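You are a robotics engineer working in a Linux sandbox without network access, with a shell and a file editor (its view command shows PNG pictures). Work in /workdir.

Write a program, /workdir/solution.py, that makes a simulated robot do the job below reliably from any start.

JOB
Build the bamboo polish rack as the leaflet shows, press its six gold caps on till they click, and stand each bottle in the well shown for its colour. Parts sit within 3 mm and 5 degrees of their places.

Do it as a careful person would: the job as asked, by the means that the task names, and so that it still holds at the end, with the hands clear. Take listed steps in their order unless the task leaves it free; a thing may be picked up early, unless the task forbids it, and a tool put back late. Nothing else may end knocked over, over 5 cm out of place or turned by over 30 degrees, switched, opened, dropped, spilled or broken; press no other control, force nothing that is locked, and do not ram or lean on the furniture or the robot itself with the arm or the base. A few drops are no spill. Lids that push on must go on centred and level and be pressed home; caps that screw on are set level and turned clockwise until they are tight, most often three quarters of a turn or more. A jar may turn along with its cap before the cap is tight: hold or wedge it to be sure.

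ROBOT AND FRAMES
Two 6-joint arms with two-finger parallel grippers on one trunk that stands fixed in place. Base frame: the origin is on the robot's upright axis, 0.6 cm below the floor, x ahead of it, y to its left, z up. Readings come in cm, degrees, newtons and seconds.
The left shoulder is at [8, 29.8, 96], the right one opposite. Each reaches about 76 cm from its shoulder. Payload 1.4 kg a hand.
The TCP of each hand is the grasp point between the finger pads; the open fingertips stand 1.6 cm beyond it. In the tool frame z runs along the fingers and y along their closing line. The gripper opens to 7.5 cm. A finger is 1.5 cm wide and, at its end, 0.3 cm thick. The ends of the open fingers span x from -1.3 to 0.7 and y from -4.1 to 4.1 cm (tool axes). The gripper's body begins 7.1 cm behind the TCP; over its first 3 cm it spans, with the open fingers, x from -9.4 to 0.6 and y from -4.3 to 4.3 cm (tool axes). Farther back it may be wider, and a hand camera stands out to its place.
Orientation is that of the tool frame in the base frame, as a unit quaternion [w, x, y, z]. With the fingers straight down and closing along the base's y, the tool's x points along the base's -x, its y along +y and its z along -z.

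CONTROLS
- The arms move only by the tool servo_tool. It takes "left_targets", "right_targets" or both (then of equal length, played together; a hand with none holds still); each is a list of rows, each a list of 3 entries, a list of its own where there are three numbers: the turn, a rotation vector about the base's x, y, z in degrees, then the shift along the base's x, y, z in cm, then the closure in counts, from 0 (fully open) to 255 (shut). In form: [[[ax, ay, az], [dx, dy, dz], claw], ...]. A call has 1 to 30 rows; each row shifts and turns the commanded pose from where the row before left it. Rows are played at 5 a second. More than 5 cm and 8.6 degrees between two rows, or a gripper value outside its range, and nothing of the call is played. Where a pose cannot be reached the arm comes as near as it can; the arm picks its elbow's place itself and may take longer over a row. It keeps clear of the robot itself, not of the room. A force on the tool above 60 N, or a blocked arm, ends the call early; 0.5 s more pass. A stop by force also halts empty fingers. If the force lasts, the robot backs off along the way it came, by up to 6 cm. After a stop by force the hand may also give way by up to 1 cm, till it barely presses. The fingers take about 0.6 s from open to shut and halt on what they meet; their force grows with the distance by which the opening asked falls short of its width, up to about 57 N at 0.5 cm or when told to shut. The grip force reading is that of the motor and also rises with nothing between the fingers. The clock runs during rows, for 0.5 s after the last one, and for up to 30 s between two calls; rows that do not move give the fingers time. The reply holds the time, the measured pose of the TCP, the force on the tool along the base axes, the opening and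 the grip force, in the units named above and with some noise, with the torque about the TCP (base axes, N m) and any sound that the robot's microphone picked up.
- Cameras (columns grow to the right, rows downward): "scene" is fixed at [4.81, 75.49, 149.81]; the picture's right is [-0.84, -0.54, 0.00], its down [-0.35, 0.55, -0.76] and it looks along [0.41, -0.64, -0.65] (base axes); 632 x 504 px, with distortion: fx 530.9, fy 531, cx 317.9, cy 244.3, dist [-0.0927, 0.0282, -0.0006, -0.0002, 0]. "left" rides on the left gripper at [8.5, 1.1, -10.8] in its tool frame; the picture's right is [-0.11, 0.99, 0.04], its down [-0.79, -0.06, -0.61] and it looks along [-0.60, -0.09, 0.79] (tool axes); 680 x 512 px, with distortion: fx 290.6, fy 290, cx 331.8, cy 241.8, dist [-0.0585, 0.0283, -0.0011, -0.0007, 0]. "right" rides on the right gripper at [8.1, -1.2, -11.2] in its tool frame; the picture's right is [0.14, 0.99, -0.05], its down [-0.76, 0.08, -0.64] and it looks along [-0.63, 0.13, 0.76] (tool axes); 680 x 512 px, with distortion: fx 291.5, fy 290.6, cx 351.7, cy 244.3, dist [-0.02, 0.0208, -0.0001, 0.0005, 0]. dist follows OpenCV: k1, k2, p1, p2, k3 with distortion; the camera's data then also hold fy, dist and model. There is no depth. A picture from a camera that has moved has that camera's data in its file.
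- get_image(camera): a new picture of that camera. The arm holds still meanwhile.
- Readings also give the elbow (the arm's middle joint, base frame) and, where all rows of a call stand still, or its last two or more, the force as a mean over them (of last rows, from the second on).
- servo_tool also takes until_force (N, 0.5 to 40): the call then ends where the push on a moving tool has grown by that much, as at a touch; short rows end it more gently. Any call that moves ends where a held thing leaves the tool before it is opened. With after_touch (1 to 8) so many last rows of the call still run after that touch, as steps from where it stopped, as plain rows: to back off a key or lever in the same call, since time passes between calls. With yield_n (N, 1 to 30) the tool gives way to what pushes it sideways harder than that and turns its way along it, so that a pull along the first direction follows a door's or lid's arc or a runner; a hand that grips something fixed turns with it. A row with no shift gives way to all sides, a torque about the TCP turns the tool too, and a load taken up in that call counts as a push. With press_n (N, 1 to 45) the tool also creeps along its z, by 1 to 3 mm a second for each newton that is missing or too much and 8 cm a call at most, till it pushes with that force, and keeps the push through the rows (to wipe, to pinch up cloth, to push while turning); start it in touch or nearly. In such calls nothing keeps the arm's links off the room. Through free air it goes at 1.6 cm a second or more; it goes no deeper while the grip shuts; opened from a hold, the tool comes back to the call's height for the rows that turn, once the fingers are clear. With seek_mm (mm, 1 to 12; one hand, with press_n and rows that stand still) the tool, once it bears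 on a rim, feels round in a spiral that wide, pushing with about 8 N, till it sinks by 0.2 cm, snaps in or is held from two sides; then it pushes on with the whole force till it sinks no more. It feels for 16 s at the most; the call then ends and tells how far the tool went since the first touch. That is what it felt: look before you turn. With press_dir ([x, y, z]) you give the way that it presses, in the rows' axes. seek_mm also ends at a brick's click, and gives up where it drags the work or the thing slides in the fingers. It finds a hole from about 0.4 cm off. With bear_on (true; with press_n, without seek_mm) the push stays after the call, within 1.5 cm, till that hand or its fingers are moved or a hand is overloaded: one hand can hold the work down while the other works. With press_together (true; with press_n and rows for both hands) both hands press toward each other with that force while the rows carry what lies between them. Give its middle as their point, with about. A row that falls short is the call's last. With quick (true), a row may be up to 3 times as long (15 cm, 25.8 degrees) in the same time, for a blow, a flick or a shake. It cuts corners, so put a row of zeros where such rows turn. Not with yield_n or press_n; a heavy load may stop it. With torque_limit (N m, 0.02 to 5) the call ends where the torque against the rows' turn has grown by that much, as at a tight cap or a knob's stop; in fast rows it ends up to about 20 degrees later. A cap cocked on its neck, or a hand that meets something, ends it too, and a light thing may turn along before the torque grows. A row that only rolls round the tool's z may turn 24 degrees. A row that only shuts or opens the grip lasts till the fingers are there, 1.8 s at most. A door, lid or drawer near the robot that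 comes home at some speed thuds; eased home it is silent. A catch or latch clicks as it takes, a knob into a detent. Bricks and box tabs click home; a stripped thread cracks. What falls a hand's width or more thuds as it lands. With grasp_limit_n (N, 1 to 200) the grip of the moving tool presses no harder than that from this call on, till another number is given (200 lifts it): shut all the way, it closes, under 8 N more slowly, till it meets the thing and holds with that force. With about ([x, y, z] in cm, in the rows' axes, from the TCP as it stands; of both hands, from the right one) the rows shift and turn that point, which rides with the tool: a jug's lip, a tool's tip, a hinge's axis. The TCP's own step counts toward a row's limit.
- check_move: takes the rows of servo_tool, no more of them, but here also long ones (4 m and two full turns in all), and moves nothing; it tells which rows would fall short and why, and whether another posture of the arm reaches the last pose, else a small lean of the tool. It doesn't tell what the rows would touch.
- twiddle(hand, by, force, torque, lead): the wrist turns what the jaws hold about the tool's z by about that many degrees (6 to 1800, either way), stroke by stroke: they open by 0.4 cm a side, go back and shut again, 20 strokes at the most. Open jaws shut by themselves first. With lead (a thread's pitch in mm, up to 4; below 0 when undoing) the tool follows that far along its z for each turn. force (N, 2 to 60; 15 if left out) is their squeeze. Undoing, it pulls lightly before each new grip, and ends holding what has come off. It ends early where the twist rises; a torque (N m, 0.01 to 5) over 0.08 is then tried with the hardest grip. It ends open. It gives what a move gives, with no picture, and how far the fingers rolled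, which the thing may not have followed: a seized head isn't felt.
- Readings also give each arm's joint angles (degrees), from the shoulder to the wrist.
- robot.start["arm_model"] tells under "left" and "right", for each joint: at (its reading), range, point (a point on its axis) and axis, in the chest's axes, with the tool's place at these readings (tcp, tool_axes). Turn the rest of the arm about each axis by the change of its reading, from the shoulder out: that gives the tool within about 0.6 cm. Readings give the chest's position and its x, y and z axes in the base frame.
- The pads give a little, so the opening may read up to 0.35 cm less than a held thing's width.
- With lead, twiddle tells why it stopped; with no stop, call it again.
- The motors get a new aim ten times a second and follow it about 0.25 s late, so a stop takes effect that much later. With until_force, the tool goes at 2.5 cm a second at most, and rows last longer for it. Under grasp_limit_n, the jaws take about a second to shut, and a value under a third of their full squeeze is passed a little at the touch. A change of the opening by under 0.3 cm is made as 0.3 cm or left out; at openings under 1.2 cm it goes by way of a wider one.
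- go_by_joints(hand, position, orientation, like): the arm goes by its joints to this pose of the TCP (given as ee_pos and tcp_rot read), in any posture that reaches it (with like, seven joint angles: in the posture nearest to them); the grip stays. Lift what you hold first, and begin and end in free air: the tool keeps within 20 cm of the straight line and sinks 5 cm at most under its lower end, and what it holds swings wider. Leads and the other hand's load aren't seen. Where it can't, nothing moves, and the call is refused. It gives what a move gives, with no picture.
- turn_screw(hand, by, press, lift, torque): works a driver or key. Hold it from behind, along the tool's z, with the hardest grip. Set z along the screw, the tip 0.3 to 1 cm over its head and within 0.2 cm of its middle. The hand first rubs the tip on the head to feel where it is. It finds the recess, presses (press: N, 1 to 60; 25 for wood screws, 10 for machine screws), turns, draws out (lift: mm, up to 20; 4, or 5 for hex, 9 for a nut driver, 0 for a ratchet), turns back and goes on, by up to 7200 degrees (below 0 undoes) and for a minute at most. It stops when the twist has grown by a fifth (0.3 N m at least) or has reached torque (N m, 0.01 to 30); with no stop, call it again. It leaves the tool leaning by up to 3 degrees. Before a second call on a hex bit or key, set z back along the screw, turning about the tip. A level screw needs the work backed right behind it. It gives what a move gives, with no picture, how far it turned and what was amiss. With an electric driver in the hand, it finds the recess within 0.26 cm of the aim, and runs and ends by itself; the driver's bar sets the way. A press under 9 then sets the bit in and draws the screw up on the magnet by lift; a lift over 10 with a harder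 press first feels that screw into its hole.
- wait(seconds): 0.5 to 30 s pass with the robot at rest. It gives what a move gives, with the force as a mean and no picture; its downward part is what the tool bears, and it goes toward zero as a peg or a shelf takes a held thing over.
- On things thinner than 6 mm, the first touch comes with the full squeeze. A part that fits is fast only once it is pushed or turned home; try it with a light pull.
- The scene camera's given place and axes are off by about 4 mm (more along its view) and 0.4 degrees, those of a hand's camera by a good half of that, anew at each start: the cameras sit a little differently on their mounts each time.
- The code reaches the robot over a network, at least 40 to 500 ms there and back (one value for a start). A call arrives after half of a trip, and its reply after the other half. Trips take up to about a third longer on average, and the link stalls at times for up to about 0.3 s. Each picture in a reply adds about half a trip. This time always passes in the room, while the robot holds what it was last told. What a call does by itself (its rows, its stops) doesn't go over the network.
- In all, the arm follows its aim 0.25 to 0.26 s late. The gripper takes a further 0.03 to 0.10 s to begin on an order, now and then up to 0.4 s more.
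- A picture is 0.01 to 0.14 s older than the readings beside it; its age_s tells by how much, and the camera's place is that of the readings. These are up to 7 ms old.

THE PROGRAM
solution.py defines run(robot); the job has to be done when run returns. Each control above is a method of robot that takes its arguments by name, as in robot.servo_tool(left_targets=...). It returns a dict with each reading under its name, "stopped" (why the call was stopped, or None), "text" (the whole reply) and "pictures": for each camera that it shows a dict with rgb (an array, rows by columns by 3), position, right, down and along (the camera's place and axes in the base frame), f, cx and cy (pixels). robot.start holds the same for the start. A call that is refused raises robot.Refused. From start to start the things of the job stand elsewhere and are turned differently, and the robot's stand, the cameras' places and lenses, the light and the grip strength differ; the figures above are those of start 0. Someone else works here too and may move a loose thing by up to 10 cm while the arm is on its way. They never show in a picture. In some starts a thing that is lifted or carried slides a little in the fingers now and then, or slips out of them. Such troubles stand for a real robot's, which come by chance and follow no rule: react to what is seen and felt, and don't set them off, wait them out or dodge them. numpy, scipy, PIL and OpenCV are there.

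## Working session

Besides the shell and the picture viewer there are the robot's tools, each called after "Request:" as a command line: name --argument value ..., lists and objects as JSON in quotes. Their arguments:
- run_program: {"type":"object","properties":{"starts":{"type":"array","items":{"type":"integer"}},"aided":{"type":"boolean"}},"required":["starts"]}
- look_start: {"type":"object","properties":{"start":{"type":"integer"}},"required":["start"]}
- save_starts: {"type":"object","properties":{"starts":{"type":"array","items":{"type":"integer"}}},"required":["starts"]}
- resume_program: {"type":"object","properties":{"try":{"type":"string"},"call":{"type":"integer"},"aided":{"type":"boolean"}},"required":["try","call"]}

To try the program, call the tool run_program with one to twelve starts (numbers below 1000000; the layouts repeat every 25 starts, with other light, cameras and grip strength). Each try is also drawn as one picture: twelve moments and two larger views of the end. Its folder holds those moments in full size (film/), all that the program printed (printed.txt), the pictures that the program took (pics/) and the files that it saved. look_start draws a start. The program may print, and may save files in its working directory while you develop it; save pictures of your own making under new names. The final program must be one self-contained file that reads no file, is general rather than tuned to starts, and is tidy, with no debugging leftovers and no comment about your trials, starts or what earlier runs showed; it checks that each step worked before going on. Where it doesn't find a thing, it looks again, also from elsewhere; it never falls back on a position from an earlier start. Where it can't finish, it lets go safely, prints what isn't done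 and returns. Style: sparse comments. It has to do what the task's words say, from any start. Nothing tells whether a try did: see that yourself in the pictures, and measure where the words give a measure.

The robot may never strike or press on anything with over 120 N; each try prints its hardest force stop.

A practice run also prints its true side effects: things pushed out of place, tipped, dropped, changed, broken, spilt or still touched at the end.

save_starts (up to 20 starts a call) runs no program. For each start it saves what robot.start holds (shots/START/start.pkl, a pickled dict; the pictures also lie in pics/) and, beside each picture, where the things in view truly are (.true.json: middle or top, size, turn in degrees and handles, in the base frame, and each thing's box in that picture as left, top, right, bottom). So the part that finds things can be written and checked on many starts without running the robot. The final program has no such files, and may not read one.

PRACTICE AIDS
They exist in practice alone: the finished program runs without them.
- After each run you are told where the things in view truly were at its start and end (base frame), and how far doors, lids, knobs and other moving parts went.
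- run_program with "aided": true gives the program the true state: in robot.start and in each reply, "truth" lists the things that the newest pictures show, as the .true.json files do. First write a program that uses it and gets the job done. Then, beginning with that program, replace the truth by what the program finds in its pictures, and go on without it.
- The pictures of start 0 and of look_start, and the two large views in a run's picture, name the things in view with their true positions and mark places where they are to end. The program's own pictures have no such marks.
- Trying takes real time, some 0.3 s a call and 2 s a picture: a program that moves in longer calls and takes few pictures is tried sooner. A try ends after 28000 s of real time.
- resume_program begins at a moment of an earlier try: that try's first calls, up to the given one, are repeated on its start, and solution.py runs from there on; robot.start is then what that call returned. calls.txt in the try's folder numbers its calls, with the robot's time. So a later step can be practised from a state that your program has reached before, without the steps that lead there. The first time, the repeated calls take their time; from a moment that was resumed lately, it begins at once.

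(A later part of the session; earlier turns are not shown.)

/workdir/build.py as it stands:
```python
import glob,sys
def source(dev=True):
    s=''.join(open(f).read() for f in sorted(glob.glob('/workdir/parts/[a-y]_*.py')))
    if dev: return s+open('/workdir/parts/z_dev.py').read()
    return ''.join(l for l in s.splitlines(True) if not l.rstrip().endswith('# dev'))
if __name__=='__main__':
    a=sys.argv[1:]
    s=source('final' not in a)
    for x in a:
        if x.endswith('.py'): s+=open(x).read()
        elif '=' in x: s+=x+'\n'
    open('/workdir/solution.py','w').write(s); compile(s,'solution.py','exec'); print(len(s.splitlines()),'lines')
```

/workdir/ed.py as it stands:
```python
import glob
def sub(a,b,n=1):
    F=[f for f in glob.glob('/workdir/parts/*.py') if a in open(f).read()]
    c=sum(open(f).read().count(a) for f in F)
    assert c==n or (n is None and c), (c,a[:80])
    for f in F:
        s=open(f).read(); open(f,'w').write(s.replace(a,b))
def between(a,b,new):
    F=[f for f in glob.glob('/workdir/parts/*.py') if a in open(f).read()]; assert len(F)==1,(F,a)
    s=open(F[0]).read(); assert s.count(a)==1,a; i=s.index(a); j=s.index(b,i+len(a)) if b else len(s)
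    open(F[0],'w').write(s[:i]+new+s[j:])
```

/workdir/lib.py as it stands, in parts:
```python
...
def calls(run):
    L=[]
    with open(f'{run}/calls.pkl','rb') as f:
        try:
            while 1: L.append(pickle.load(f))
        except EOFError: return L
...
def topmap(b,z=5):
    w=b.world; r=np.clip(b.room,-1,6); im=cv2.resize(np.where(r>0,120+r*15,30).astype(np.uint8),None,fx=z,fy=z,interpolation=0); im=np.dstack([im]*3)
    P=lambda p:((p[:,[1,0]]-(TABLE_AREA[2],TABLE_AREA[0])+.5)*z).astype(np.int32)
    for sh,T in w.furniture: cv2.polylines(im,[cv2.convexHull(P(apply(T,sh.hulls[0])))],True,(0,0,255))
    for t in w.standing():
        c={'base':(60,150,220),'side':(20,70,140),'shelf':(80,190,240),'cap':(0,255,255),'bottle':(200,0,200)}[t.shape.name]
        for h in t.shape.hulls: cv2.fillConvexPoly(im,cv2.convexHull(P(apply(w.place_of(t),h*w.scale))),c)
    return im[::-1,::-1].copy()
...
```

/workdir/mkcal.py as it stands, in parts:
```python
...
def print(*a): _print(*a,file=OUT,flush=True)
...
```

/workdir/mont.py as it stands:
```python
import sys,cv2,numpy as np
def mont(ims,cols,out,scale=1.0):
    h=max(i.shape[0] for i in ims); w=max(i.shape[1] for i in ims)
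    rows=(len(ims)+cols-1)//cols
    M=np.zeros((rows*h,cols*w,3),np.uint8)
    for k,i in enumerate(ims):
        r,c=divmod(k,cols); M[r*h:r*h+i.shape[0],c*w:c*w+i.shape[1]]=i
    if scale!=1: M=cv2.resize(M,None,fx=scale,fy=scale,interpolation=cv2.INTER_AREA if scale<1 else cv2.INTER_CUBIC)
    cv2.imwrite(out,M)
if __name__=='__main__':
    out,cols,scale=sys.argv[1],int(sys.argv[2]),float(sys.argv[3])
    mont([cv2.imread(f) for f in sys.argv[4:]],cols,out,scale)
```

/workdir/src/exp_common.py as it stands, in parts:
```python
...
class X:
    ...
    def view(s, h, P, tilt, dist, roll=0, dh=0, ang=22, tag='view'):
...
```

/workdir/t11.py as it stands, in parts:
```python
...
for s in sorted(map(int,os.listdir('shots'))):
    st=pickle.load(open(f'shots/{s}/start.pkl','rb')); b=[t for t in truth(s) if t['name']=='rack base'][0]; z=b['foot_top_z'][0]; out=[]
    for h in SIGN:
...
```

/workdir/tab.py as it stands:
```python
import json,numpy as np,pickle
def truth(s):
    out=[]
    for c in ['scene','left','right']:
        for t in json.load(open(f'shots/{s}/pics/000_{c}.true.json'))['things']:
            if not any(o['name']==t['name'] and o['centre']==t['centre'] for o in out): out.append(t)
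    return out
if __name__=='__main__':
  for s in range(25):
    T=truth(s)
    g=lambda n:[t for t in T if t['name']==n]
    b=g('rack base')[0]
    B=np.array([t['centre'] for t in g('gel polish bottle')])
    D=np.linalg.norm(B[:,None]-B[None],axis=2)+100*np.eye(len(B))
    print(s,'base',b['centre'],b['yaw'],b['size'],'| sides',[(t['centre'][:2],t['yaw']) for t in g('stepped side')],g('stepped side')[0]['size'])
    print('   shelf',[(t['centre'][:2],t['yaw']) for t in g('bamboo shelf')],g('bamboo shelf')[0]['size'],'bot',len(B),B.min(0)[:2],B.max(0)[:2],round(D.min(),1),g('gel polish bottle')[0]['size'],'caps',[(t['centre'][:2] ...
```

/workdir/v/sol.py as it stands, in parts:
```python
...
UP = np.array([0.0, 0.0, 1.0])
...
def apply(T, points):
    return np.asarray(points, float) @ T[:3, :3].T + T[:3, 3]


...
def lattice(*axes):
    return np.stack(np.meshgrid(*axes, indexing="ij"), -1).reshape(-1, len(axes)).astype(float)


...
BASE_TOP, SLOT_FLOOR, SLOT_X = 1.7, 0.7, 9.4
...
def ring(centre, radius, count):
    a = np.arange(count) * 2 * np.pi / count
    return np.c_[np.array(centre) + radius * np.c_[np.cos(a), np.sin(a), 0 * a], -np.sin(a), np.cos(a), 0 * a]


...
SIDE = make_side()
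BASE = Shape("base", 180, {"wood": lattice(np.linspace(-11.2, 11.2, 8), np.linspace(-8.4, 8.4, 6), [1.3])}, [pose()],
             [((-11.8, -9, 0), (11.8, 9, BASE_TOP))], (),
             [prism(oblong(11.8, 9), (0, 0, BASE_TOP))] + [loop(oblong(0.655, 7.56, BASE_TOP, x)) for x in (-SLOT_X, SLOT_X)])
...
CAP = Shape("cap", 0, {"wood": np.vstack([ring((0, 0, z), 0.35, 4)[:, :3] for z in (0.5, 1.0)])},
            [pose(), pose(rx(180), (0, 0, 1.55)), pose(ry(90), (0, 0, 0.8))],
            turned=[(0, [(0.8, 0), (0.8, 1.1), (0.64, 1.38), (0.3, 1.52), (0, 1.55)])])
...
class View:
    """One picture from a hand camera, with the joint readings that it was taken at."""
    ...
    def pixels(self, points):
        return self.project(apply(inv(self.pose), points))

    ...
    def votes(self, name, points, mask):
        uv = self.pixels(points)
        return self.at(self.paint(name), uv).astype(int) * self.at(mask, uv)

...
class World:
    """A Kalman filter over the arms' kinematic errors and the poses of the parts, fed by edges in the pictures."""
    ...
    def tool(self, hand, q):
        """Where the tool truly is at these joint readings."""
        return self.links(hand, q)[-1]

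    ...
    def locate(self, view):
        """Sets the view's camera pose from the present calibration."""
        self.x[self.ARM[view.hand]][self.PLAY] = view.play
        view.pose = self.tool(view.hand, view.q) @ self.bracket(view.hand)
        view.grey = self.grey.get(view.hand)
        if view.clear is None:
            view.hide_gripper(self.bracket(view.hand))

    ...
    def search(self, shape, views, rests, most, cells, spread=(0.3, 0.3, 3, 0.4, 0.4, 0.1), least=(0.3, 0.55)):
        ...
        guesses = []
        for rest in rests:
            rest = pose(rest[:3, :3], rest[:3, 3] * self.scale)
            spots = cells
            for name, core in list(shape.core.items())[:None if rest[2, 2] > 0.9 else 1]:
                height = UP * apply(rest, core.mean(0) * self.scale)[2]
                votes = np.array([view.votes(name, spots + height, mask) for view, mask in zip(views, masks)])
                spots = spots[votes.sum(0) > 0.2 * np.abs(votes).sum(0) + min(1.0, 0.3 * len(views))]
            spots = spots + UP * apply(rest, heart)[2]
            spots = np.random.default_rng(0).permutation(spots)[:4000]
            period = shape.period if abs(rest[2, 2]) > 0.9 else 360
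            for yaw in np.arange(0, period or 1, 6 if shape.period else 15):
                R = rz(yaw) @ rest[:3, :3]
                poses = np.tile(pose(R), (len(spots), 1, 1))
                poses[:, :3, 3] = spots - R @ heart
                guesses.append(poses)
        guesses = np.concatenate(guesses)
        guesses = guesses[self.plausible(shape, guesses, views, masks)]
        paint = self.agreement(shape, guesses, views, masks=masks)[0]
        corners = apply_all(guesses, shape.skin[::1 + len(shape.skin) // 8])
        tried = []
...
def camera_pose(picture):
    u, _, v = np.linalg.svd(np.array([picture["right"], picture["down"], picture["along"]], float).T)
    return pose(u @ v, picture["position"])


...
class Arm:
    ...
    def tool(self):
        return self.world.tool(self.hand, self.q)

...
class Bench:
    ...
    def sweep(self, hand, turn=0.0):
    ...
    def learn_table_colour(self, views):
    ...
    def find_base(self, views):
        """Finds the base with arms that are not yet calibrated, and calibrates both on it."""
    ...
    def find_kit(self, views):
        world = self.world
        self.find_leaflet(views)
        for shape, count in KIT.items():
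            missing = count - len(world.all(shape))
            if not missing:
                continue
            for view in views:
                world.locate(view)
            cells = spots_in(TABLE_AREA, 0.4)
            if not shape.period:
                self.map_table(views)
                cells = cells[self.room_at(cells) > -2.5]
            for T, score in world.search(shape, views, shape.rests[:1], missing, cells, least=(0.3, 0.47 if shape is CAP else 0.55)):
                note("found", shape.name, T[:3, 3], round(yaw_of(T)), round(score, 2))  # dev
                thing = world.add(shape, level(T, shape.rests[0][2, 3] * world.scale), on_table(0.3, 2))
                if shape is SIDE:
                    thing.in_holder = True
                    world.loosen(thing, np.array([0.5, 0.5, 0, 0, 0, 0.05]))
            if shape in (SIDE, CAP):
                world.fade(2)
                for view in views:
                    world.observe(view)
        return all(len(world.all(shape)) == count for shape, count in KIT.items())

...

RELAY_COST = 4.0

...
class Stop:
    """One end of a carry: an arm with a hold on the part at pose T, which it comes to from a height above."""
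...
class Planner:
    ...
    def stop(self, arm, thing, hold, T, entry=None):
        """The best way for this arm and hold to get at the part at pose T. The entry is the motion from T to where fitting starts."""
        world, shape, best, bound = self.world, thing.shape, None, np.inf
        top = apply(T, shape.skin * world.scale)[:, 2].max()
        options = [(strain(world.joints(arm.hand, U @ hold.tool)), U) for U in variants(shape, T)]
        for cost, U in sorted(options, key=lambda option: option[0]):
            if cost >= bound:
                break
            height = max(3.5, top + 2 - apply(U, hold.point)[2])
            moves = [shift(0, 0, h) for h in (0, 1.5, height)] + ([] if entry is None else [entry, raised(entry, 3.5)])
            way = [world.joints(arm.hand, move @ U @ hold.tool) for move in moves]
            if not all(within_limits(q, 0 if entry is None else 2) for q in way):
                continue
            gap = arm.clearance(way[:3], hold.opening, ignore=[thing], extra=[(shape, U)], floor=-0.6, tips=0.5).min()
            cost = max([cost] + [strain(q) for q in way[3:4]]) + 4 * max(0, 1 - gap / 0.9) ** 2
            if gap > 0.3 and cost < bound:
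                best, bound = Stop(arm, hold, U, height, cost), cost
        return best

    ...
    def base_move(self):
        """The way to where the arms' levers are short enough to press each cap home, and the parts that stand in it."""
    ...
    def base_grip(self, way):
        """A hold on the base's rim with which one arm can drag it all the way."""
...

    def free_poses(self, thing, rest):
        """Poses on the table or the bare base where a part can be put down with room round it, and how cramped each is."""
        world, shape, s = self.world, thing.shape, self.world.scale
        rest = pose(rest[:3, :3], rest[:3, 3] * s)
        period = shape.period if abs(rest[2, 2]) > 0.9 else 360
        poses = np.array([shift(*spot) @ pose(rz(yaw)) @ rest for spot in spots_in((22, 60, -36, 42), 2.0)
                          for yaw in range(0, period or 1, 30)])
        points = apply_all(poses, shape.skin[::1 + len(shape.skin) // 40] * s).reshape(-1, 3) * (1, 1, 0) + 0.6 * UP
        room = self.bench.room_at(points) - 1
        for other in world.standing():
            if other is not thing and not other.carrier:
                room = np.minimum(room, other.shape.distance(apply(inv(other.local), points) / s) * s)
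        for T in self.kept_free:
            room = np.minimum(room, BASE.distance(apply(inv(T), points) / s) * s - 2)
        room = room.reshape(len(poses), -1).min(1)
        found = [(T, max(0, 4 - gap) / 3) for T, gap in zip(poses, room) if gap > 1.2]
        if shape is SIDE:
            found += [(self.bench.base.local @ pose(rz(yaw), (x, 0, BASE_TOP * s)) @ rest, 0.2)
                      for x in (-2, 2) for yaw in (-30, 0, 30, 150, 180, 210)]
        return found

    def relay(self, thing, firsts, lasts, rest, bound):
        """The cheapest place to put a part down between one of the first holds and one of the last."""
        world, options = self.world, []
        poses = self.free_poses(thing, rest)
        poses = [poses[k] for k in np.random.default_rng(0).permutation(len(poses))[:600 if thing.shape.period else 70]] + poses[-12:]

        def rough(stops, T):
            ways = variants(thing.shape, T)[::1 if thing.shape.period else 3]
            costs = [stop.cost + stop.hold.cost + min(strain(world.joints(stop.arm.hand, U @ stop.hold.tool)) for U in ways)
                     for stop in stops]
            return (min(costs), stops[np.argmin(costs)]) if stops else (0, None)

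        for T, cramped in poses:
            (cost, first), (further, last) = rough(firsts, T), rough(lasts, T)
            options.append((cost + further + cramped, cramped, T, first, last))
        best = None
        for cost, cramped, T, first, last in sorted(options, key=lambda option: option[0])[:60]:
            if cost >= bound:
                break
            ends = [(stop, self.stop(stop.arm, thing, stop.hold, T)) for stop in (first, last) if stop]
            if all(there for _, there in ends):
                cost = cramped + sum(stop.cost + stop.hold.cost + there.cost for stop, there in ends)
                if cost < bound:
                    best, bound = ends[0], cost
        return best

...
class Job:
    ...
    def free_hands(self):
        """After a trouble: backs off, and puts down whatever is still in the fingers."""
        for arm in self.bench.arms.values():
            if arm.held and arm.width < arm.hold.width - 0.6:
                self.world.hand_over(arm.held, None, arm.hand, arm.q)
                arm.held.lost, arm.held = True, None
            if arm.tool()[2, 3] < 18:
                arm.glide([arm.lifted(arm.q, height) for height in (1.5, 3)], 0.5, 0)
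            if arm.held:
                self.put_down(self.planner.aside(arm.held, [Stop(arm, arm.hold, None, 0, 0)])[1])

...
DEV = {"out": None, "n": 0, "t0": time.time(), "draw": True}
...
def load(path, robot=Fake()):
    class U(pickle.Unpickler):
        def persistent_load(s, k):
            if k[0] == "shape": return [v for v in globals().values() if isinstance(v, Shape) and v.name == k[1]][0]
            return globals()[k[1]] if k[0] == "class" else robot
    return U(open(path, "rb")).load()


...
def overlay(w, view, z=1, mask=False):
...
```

Request:
run_program --starts '[0,18,3]' --aided true

```text
start 0: the program ran to its end; ended at 135 s after 96 calls; force stops 0; side effects: none; picture: runs/042_start0/film.png
truly, at the start (base frame, cm): rack base middle [52.5, 11.2, 76.0], turned -95.0 degrees; stepped side middle [55.8, 33.6, 80.4], turned 172.0 degrees; stepped side middle [60.8, 32.9, 80.4], turned 172.0 degrees; bamboo shelf middle [39.2, -20.6, 75.7], turned -85.0 degrees; gel polish bottle middle [30.8, 42.7, 78.5], turned -165.0 degrees; gel polish bottle middle [50.8, 44.0, 78.5], turned -157.0 degrees; gel polish bottle middle [38.9, 40.6, 78.5], turned 64.0 degrees; bamboo shelf middle [48.3, -20.8, 75.7], turned -79.0 degrees; gel polish bottle middle [44.3, 26.9, 78.5], turned 14.0 degrees; gel polish bottle middle [38.1, 16.7, 78.5], turned -96.0 degrees; gel polish bottle middle [30.0, 16.4, 78.5], turned -70.0 degrees; bamboo shelf middle [57.1, -18.7, 75.7], turned -88.0 degrees; gel polish bottle middle [33.3, 33.1, 78.5], turned 95.0 degrees; gel polish bottle middle [31.8, 26.7, 78.5], turned -74.0 degrees; gel polish bottle middle [33.7, 13.2, 78.5], turned -72.0 degrees; locking cap middle [62.9,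 -26.2, 75.9], turned 175.0 degrees
truly, at the end (base frame, cm): rack base middle [52.5, 11.2, 76.0], turned -95.0 degrees; stepped side middle [55.8, 33.6, 80.4], turned 172.0 degrees; stepped side middle [60.8, 32.9, 80.4], turned 172.0 degrees; bamboo shelf middle [39.2, -20.6, 75.7], turned -85.0 degrees; gel polish bottle middle [30.8, 42.7, 78.5], turned -165.0 degrees; gel polish bottle middle [50.8, 44.0, 78.5], turned -157.0 degrees; gel polish bottle middle [38.9, 40.6, 78.5], turned 64.0 degrees; bamboo shelf middle [48.3, -20.8, 75.7], turned -79.0 degrees; gel polish bottle middle [46.5, 37.8, 78.5], turned 27.0 degrees; gel polish bottle middle [40.5, 34.0, 78.5], turned -67.0 degrees; gel polish bottle middle [30.0, 16.4, 78.5], turned -70.0 degrees; bamboo shelf middle [57.1, -18.7, 75.7], turned -88.0 degrees; gel polish bottle middle [33.3, 33.1, 78.5], turned 95.0 degrees; gel polish bottle middle [31.8, 26.7, 78.5], turned -74.0 degrees; gel polish bottle middle [54.1, -36.0, 78.5], turned -137.0 degrees; locking cap middle [63.9, -13.0, 75.9], turned -94.0 degrees
FAIL

start 18: the program ran to its end; ended at 107 s after 57 calls; force stops 0; side effects: none; picture: runs/042_start18/film.png
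truly, at the start (base frame, cm): rack base middle [50.9, 7.4, 75.5], turned -73.0 degrees; stepped side middle [59.0, 34.9, 80.0], turned -154.0 degrees; stepped side middle [63.5, 37.0, 80.0], turned -154.0 degrees; bamboo shelf middle [35.2, -21.5, 75.3], turned -84.0 degrees; gel polish bottle middle [45.5, 23.5, 78.1], turned -50.0 degrees; gel polish bottle middle [45.9, 30.2, 78.1], turned -112.0 degrees; gel polish bottle middle [44.7, 46.0, 78.1], turned 114.0 degrees; bamboo shelf middle [46.1, -20.5, 75.3], turned -92.0 degrees; gel polish bottle middle [33.6, 27.4, 78.1], turned 17.0 degrees; gel polish bottle middle [41.3, 51.9, 78.1], turned -61.0 degrees; gel polish bottle middle [45.7, 36.8, 78.1], turned 59.0 degrees; bamboo shelf middle [54.8, -19.7, 75.3], turned -104.0 degrees; gel polish bottle middle [31.3, 46.0, 78.1], turned 30.0 degrees; gel polish bottle middle [52.5, 47.2, 78.1], turned 9.0 degrees; gel polish bottle middle [51.2, 38.9, 78.1], turned -34.0 degrees; locking cap middle [68.2, -34.1, 75.5], turned -56.0 degrees
truly, at the end (base frame, cm): rack base middle [50.9, 7.4, 75.5], turned -73.0 degrees; stepped side middle [59.0, 34.9, 80.0], turned -154.0 degrees; stepped side middle [63.5, 37.0, 80.0], turned -154.0 degrees; bamboo shelf middle [35.2, -21.5, 75.3], turned -84.0 degrees; gel polish bottle middle [45.5, 23.5, 78.1], turned -50.0 degrees; gel polish bottle middle [45.9, 30.2, 78.1], turned -112.0 degrees; gel polish bottle middle [44.7, 46.0, 78.1], turned 114.0 degrees; bamboo shelf middle [46.1, -20.5, 75.3], turned -92.0 degrees; gel polish bottle middle [41.3, 51.9, 78.1], turned -61.0 degrees; gel polish bottle middle [45.7, 36.8, 78.1], turned 59.0 degrees; bamboo shelf middle [54.8, -19.7, 75.3], turned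 -104.0 degrees; gel polish bottle middle [31.3, 46.0, 78.1], turned 30.0 degrees; gel polish bottle middle [52.5, 47.2, 78.1], turned 9.0 degrees; gel polish bottle middle [51.2, 38.9, 78.1], turned -34.0 degrees; locking cap middle [68.2, -34.1, 75.5], turned -56.0 degrees; locking cap middle [69.2, -28.1, 75.5], turned -72.0 degrees
FAIL

start 3: the program ran to its end; ended at 153 s after 116 calls; force stops 0; side effects: none; picture: runs/042_start3/film.png
truly, at the start (base frame, cm): rack base middle [49.2, 2.7, 75.9], turned -91.0 degrees; stepped side middle [54.9, 29.1, 80.2], turned -176.0 degrees; stepped side middle [59.7, 30.7, 80.2], turned 5.0 degrees; bamboo shelf middle [39.4, -29.7, 75.6], turned -84.0 degrees; gel polish bottle middle [39.3, 42.6, 78.4], turned -72.0 degrees; gel polish bottle middle [26.2, 37.2, 78.4], turned 141.0 degrees; gel polish bottle middle [32.4, 22.6, 78.4], turned 63.0 degrees; bamboo shelf middle [45.8, -24.8, 75.6], turned -76.0 degrees; gel polish bottle middle [39.5, 37.7, 78.4], turned -15.0 degrees; gel polish bottle middle [33.0, 9.6, 78.4], turned -87.0 degrees; gel polish bottle middle [37.9, 32.4, 78.4], turned -76.0 degrees; bamboo shelf middle [55.2, -25.1, 75.6], turned -73.0 degrees; gel polish bottle middle [50.9, 41.7, 78.4], turned -125.0 degrees; gel polish bottle middle [37.2, 11.8, 78.4], turned -110.0 degrees; gel polish bottle middle [41.3, 20.0, 78.4], turned 111.0 degrees; locking cap middle [38.1, -11.2, 75.8], turned -48.0 degrees
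truly, at the end (base frame, cm): rack base middle [49.2, 2.7, 75.9], turned -91.0 degrees; stepped side middle [54.9, 29.1, 80.2], turned -176.0 degrees; stepped side middle [59.7, 30.7, 80.2], turned 5.0 degrees; bamboo shelf middle [39.4, -29.7, 75.6], turned -84.0 degrees; gel polish bottle middle [39.3, 42.6, 78.4], turned -72.0 degrees; gel polish bottle middle [26.2, 37.2, 78.4], turned 141.0 degrees; gel polish bottle middle [32.4, 22.6, 78.4], turned 63.0 degrees; bamboo shelf middle [45.8, -24.8, 75.6], turned -76.0 degrees; gel polish bottle middle [39.5, 37.7, 78.4], turned -15.0 degrees; gel polish bottle middle [33.0, 9.6, 78.4], turned -87.0 degrees; gel polish bottle middle [37.9, 32.4, 78.4], turned -76.0 degrees; bamboo shelf middle [55.2, -25.1, 75.6], turned -73.0 degrees; gel polish bottle middle [50.9, 41.7, 78.4], turned -125.0 degrees; gel polish bottle middle [37.2, 11.8, 78.4], turned -110.0 degrees; gel polish bottle middle [41.3, 20.0, 78.4], turned 111.0 degrees; locking cap middle [38.1, -11.2, 75.8], turned -48.0 degrees
FAIL
```

```bash
cd /workdir && for s in 0 18 3; do ./lg 042_start$s 200 | grep -v -e " fit " -e '^ File' -e '^ [~^]' -e "^ self" -e "^ job" -e "^ r" | awk '!s[$0]++' | head -30; done
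```

```text
/workdir/runs/042_start0
[38] base [((1.9), array([52. , 9.16, 0. ])), ((1.83), array([54.27, 10.62, 0. ]))]
[40] retrack False ['side'] 0.72 0.86
[53] base move [52.23 11.34] -94.67 [(array([41.23, 14.34]), (-102.66665367896455))] ['bottle', 'bottle', 'bottle'] 5.6
[53] ASIDE bottle left [43.92 27.02] [46. 38.]
[55] before grip 0.9
[57] grip 1.44 1.49 57.8
[62] at [-0.15 0.14 -0.4 ] [-0.05 -0.03 -0.01] F [-5.4, -1.0, 0.8] 
[65] ASIDE bottle left [37.73 16.72] [40. 34.]
[67] before grip 0.8
[70] grip 1.47 1.49 57.2
[75] at [-0.05 -0.02 -0.07] [-0.04 0.11 0.04] F [-1.9, -0.5, 1.3] 
[78] ASIDE bottle right [33.35 13.24] [ 54. -36.]
[81] before grip 0.88
[85] grip 1.44 1.49 56.7
[90] at [-0.02 -0.12 0.07] [0.08 0.12 0.19] F [-2.3, 0.4, 1.0] 
[93] TROUBLE the base can't be reached
[94] base move [52.22 11.35] -94.68 [(array([41.22, 14.35]), (-102.67615515870654))] [] 2.6
[94] TROUBLE the base can't be reached
[95] base move [52.22 11.35] -94.68 [(array([41.22, 14.35]), (-102.67615515870654))] [] 2.6
[95] TROUBLE the base can't be reached
[96] base move [52.22 11.35] -94.68 [(array([41.22, 14.35]), (-102.67615515870654))] [] 2.6
[96] TROUBLE the base can't be reached
[96] Traceback (most recent call last):
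 stop = self.planner.base_grip(way)
<run_path>.Trouble: the base can't be reached

[96] time 134.16 20.53
/workdir/runs/042_start18
[38] base [((1.9), array([50.5 , 8.24, 0. ])), ((1.79), array([49.72, 7.23, 0. ]))]
[55] base move [50.91 7.34] -73.69 [(array([38.91, 3.34]), (-89.6868703799461))] [] 2.18
[55] TROUBLE the base can't be reached
[56] base move [50.91 7.34] -73.69 [(array([38.91, 3.34]), (-89.6868703799461))] [] 2.18
[56] TROUBLE the base can't be reached
[57] base move [50.91 7.34] -73.69 [(array([38.91, 3.34]), (-89.6868703799461))] [] 2.18
[57] TROUBLE the base can't be reached
[57] Traceback (most recent call last):
 stop = self.planner.base_grip(way)
<run_path>.Trouble: the base can't be reached

[57] time 88.0 13.77
/workdir/runs/042_start3
[38] base [((1.91), array([49.34, 3.29, 0. ])), ((1.78), array([50.94, 3.47, 0. ]))]
[116] Traceback (most recent call last):
<run_path>.Trouble: the whole kit wasn't found

[116] time 144.86 21.88
```

```bash
cd /workdir && grep " found " runs/042_start3/out.txt | cut -c1-90; python3 - <<'E'
from lib import *
b,views=load(sorted(glob.glob('runs/042_start3/state/*sweep.pkl'))[-1]); w=b.world
for v in views: w.locate(v)
mont([overlay(w,views[k])[::-1,::-1].copy() for k in (10,11,12,13,14,15)],3,'v/m.png')
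print([t['centre'] for c in calls('runs/042_start3') for t in c[3]['truth'] if t['name']=='locking cap' ].__class__)
print({tuple(t['centre']) for c in calls('runs/042_start3') for t in c[3]['truth'] if t['name']=='locking cap' })
E
```

```text
[38] found shelf [ 45.65 -24.83   0.01] 104 1.42
[38] found shelf [ 55.02 -25.09   0.01] 107 1.41
[38] found shelf [ 39.26 -29.78   0.01] 96 1.4
[38] found side [54.74 29.26  0.56] -176 1.31
[38] found side [59.59 30.83  0.54] 5 1.15
[38] found bottle [37.67 32.47  0.04] -1 1.34
[38] found bottle [50.55 41.83  0.12] 1 1.32
[38] found bottle [25.86 37.31  0.03] 1 1.32
[38] found bottle [32.15 22.61  0.04] 2 1.31
[38] found bottle [32.72  9.57  0.04] -1 1.3
[38] found bottle [36.95 11.89  0.02] 1 1.29
[38] found bottle [39.21 37.81  0.03] 3 1.27
[38] found bottle [41.06 20.06  0.05] 4 1.23
[38] found bottle [39.01 42.75  0.06] 1 1.21
[38] found cap [ 56.8  -40.63  -0.05] 0 1.17
[38] found cap [ 65.27 -38.66  -0.05] 1 1.16
[77] found cap [ 69.54 -32.45   0.05] 2 1.12
[116] found cap [ 71.96 -21.36  -0.06] 1 1.18
<class 'list'>
{(38.1, -11.2, 75.8), (65.4, -38.6, 75.8)}
```

View /workdir/v/m.png

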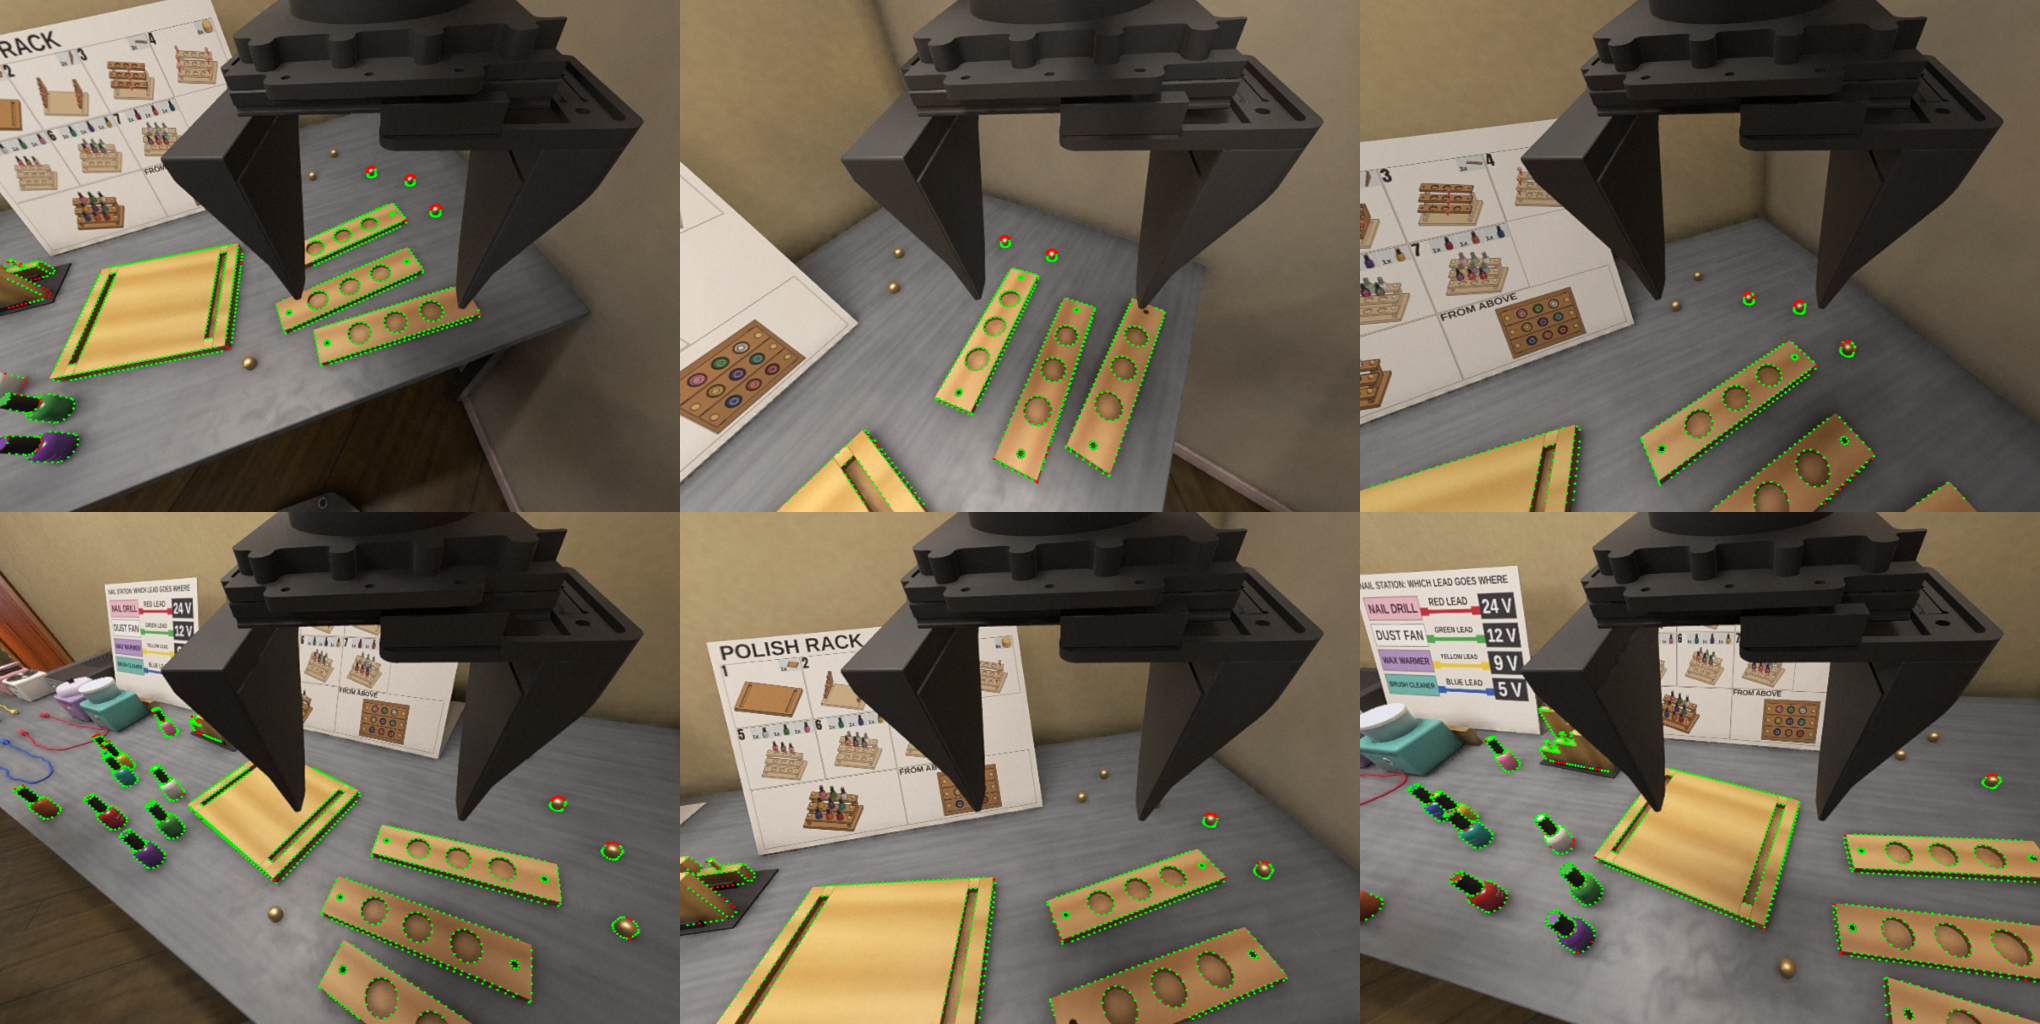

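```bash
cd /workdir && cat > t37.py <<'E'
from lib import *
DEV['out']=open('/dev/null','w'); sol.keep=lambda *a:None
b,views=load(sorted(glob.glob(f'runs/{sys.argv[1]}/state/*sweep.pkl'))[0]); w=b.world
b.learn_table_colour(views); b.find_base(views)
o=World.settle
def st(self,shape,T,sp,vs,*a,**k):
    r=o(self,shape,T,sp,vs,*a,**k)
    if shape is CAP and len(vs)>1: L.append((r[0][:2,3].round(1).tolist(),round(r[1],2).item(),round(r[2],2).item()))
    return r
World.settle=st; L=[]
print(b.find_kit(views)); print(L); print(w.grey)
cv2.imwrite('v/m.png',topmap(b))
E
python3 t37.py 042_start3
```

```text
False
[([20.9, 23.3], 0.98, 0.07), ([22.7, 27.1], 0.94, 0.14), ([21.2, 25.9], 0.98, 0.04), ([21.8, 31.7], 0.98, 0.14), ([22.3, 29.4], 0.98, 0.08), ([53.6, 55.4], 0.98, 0.46), ([53.6, 55.4], 0.98, 0.47), ([22.4, 28.8], 0.98, 0.09), ([53.6, 55.5], 0.98, 0.47), ([53.6, 55.4], 0.98, 0.47), ([22.6, 27.1], 0.94, 0.08), ([22.7, 27.0], 0.94, 0.1), ([84.0, 34.0], 0.41, 0.19), ([83.5, 35.9], 0.59, 0.18), ([83.8, 35.8], 0.59, 0.19), ([84.1, 33.9], 0.23, 0.22), ([84.1, 33.3], 0.49, 0.17), ([83.8, 37.3], 0.9, 0.13), ([83.6, 36.4], 0.86, 0.16), ([20.6, 40.0], 0.93, 0.14), ([83.3, 38.1], 0.77, 0.17), ([82.8, 39.6], 0.66, 0.21), ([83.8, 32.5], 0.98, 0.15), ([84.1, 33.1], 0.98, 0.19), ([83.1, 39.7], 0.59, 0.22), ([84.0, 33.1], 0.98, 0.19), ([84.6, 32.0], 0.7, 0.14), ([18.3, 41.7], 0.98, 0.05), ([16.8, 51.6], 0.97, 0.09), ([17.4, 50.2], 0.97, 0.09), ([18.3, 43.5], 0.98, 0.03), ([16.8, 52.6], 0.97, 0.09), ([65.2, -38.6], 0.92, 0.68), ([65.3, -38.7], 0.92, 0.7), ([17.3, 50.5], 0.97, 0.08), ([17.1, 54.2], 0.97, 0.08), ([17.6, 55.9], 0.97, 0.09), ([17.1, 59.7], 0.97, 0.17), ([16.1, 65.8], 0.97, 0.16), ([17.6, 57.2], 0.97, 0.12), ([84.5, 29.8], 0.32, 0.18), ([15.9, 67.7], 0.97, 0.21), ([17.1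, 59.8], 0.97, 0.18), ([16.6, 63.6], 0.97, 0.21), ([84.6, 29.8], 0.32, 0.19), ([15.3, 54.2], 0.97, 0.17), ([15.9, 69.1], 0.97, 0.22), ([20.7, 30.6], 0.98, 0.03), ([56.8, -40.6], 0.98, 0.67), ([56.8, -40.6], 0.98, 0.68), ([19.9, 31.1], 0.94, 0.04), ([18.7, 38.5], 0.98, 0.08)]
{'left': array([0.01, 0.04, 4.71], dtype=float32), 'right': array([0.03, 0.02, 4.93], dtype=float32)}
```

```bash
cd /workdir && cat > e1.py <<'E'
from ed import *
sub('''            spots = spots + UP * apply(rest, heart)[2]
''','''            spots = spots + UP * apply(rest, heart)[2]
            if shape is CAP:
                around = spots[:, None] + ring((0, 0, 0), 2.3, 8)[:, :3]
                spots = spots[(sum(view.votes("wood", around, mask) for view, mask in zip(views, masks)) > 0).sum(1) < 3]
''')
sub('''ignore=[thing], extra=[(shape, U)], floor''','''ignore=[thing], extra=[(shape, U)] * (shape is not BASE), floor''')
sub('''        found = [(T, max(0, 4 - gap) / 3) for T, gap in zip(poses, room) if gap > 1.2]
''','''        found = [(T, max(0, 4 - gap) / 3 + np.linalg.norm(T[:3, 3] - origin) / 30) for T, gap in zip(poses, room) if gap > 1.2]
''')
sub('''    def free_poses(self, thing, rest):
        """Poses on the table or the bare base where a part can be put down with room round it, and how cramped each is."""''','''    def free_poses(self, thing, rest, origin):
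        """Poses on the table or the bare base where a part can be put down, each with a cost for being cramped or far off."""''')
sub('''(x, 0, BASE_TOP * s)) @ rest, 0.2)''','''(x, 0, BASE_TOP * s)) @ rest, 1.0)''')
sub('''        if shape is SIDE:
            found +=''','''        if shape is SIDE and not self.kept_free:
            found +=''')
sub('''        poses = self.free_poses(thing, rest)
''','''        poses = self.free_poses(thing, rest, firsts[0].T[:3, 3])
''')
sub('else 70]]','else 120]]')
sub('RELAY_COST = 4.0','RELAY_COST = 3.3')
sub('Stop(arm, arm.hold, None, 0, 0)','Stop(arm, arm.hold, arm.tool(), 0, 0)')
E
python3 e1.py; python3 t37.py 042_start3 | cut -c1-900; cat > t38.py <<'E'
from lib import *
for r in ('042_start0','042_start18'):
    job,=load(glob.glob(f'runs/{r}/state/*end.pkl')[0]); p=job.planner; t=time.time()
    way,bl=p.base_move(); print(time.time()-t); st=p.base_grip(way); print(st.arm.hand,st.hold.point,st.hold.cost,st.cost,time.time()-t)
E
python3 t38.py
```

```text
True
[([53.6, 55.4], 0.98, 0.46), ([53.6, 55.4], 0.98, 0.47), ([53.6, 55.5], 0.98, 0.46), ([53.6, 55.4], 0.98, 0.47), ([65.2, -38.6], 0.92, 0.68), ([65.3, -38.7], 0.92, 0.7), ([56.8, -40.6], 0.98, 0.67), ([56.8, -40.6], 0.98, 0.68), ([69.7, -32.4], 0.98, 0.72), ([69.7, -32.4], 0.98, 0.73), ([53.3, 55.4], 0.93, 0.39), ([53.4, 55.4], 0.93, 0.43), ([78.1, -26.3], 0.93, 0.72), ([78.2, -26.3], 0.93, 0.73), ([37.9, -11.2], 0.75, 0.85), ([37.9, -11.2], 0.8, 0.84), ([72.0, -21.3], 0.93, 0.73), ([72.0, -21.3], 0.93, 0.73), ([53.8, 55.6], 0.98, 0.43), ([53.7, 55.5], 0.98, 0.45), ([56.9, -40.6], 0.93, 0.68), ([56.9, -40.6], 0.93, 0.7), ([30.9, -28.1], 0.25, 0.07)]
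{'left': array([0.01, 0.04, 4.71], dtype=float32), 'right': array([0.03, 0.02, 4.93], dtype=float32)}
[0] base move [52.22 11.35] -94.68 [(array([41.22, 14.35]), np.float64(-102.67615515870654))] [] 2.6
0.21801304817199707
left [-10.53  -4.81   1.51] 0.0 0.006733409839915314 0.6287891864776611
[0] base move [50.91  7.34] -73.69 [(array([38.91,  3.34]), np.float64(-89.6868703799461))] [] 2.18
0.034844160079956055
left [-10.47   0.     1.51] 0.0 0.044060925840774326 0.350109338760376
```

```bash
cd /workdir && python3 - <<'E'
from tab import *
import os
S=sorted(int(x) for x in os.listdir('shots'))
for l in range(25):
    C=[]
    for s in S:
        if s%25==l:
            for t in truth(s):
                if t['name']=='locking cap' and not any(np.hypot(t['centre'][0]-c[0],t['centre'][1]-c[1])<1 for c in C): C.append(t['centre'])
    b=[t for t in truth(l) if t['name']=='rack base'][0]
    print(l,b['centre'][:2],b['foot_top_z'][0],len(C),sorted([(round(float(np.hypot(c[0]-6,c[1]+30))),round(c[1])) for c in C])[::-1])
E
```

```text
0 [52.5, 11.2] 75.1 1 [(57, -26)]
1 [45.7, 0.7] 73.8 1 [(54, -36)]
2 [46.5, -9.7] 75.0 1 [(63, -39)]
3 [49.2, 2.7] 75.1 2 [(60, -39), (37, -11)]
4 [50.5, -3.1] 75.4 1 [(56, -38)]
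5 [53.5, 11.1] 74.1 1 [(59, -31)]
6 [50.6, 2.0] 74.9 1 [(57, -26)]
7 [46.4, -1.1] 75.4 1 [(27, -15)]
8 [44.3, 8.3] 74.6 1 [(52, -26)]
9 [43.7, -11.4] 73.7 1 [(51, -34)]
10 [39.8, -3.5] 74.2 1 [(46, -21)]
11 [43.0, -4.8] 73.7 1 [(56, -50)]
12 [41.8, 1.4] 74.1 1 [(49, -13)]
13 [47.2, 4.9] 74.2 1 [(57, -9)]
14 [45.7, 1.4] 73.8 1 [(51, -34)]
15 [47.5, -3.5] 75.4 1 [(54, -47)]
16 [44.4, -6.5] 74.8 1 [(51, -34)]
17 [48.8, 8.8] 75.0 2 [(68, -21), (61, -25)]
18 [50.9, 7.4] 74.7 1 [(62, -34)]
19 [49.2, -14.0] 73.5 1 [(53, -56)]
20 [47.1, 4.4] 75.3 1 [(47, -37)]
21 [46.4, -0.6] 74.9 1 [(45, -44)]
22 [47.4, 8.0] 74.8 1 [(49, -38)]
23 [52.1, 10.3] 74.4 2 [(70, -22), (58, -29)]
24 [49.2, -7.6] 75.1 1 [(63, -42)]
```

```bash
cd /workdir && python3 - <<'E'
import glob,re,numpy as np
for r in ['042_start0','042_start18','013_start5','013_start1','015_start10']:
    C=[[float(x) for x in re.findall(r'-?\d+\.\d*',l.split('cap')[1])[:2]] for l in open(f'runs/{r}/out.txt') if 'found cap' in l]
    print(r,sorted([(round(float(np.hypot(c[0]-6,c[1]+30)),1),round(c[1])) for c in C])[::-1])
E
cat > t39.py <<'E'
from lib import *
ims=[]
for s in (23,17,4,6,24,2,13,22,20,15,19,7):
    st=pickle.load(open(f'shots/{s}/start.pkl','rb')); z=[t for t in truth(s) if t['name']=='rack base'][0]['foot_top_z'][0]+.8
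    row=[]
    for c in ('scene','right'):
        p=st['pictures'][c]; v=View('left',p,None,7); v.pose=camera_pose(p)
        P=lattice(np.arange(90,55,-.2),np.arange(5,-60,-.2),[z]); uv=v.pixels(P).reshape(175,-1,2).astype(np.float32)
        im=cv2.remap(v.rgb[...,::-1].copy(),uv,None,cv2.INTER_CUBIC); im=cv2.convertScaleAbs(im,alpha=1.5)
        cv2.circle(im,(175,420),350,(0,0,255)); cv2.putText(im,str(s),(2,14),0,.5,(0,255,0)); row.append(im)
    ims.append(np.hstack(row))
mont(ims,2,'v/m.png')
E
python3 t39.py
```

```text
042_start0 [(64.8, -17), (63.4, -3), (62.6, -21), (60.4, -13), (57.1, -26), (42.8, -1)]
042_start18 [(66.6, -22), (65.6, -26), (63.1, -28), (62.3, -34), (60.1, -10), (53.5, -37)]
013_start5 [(71.0, -22), (68.6, -30), (66.7, -17), (65.3, -26), (59.2, -31), (39.4, -8)]
013_start1 [(60.6, -22), (54.4, -36), (51.4, -38), (48.6, -16), (46.5, -42), (38.0, -42)]
015_start10 [(62.0, -34), (49.3, -37), (48.3, -41), (46.3, -21), (44.4, -47), (41.8, -24)]
```

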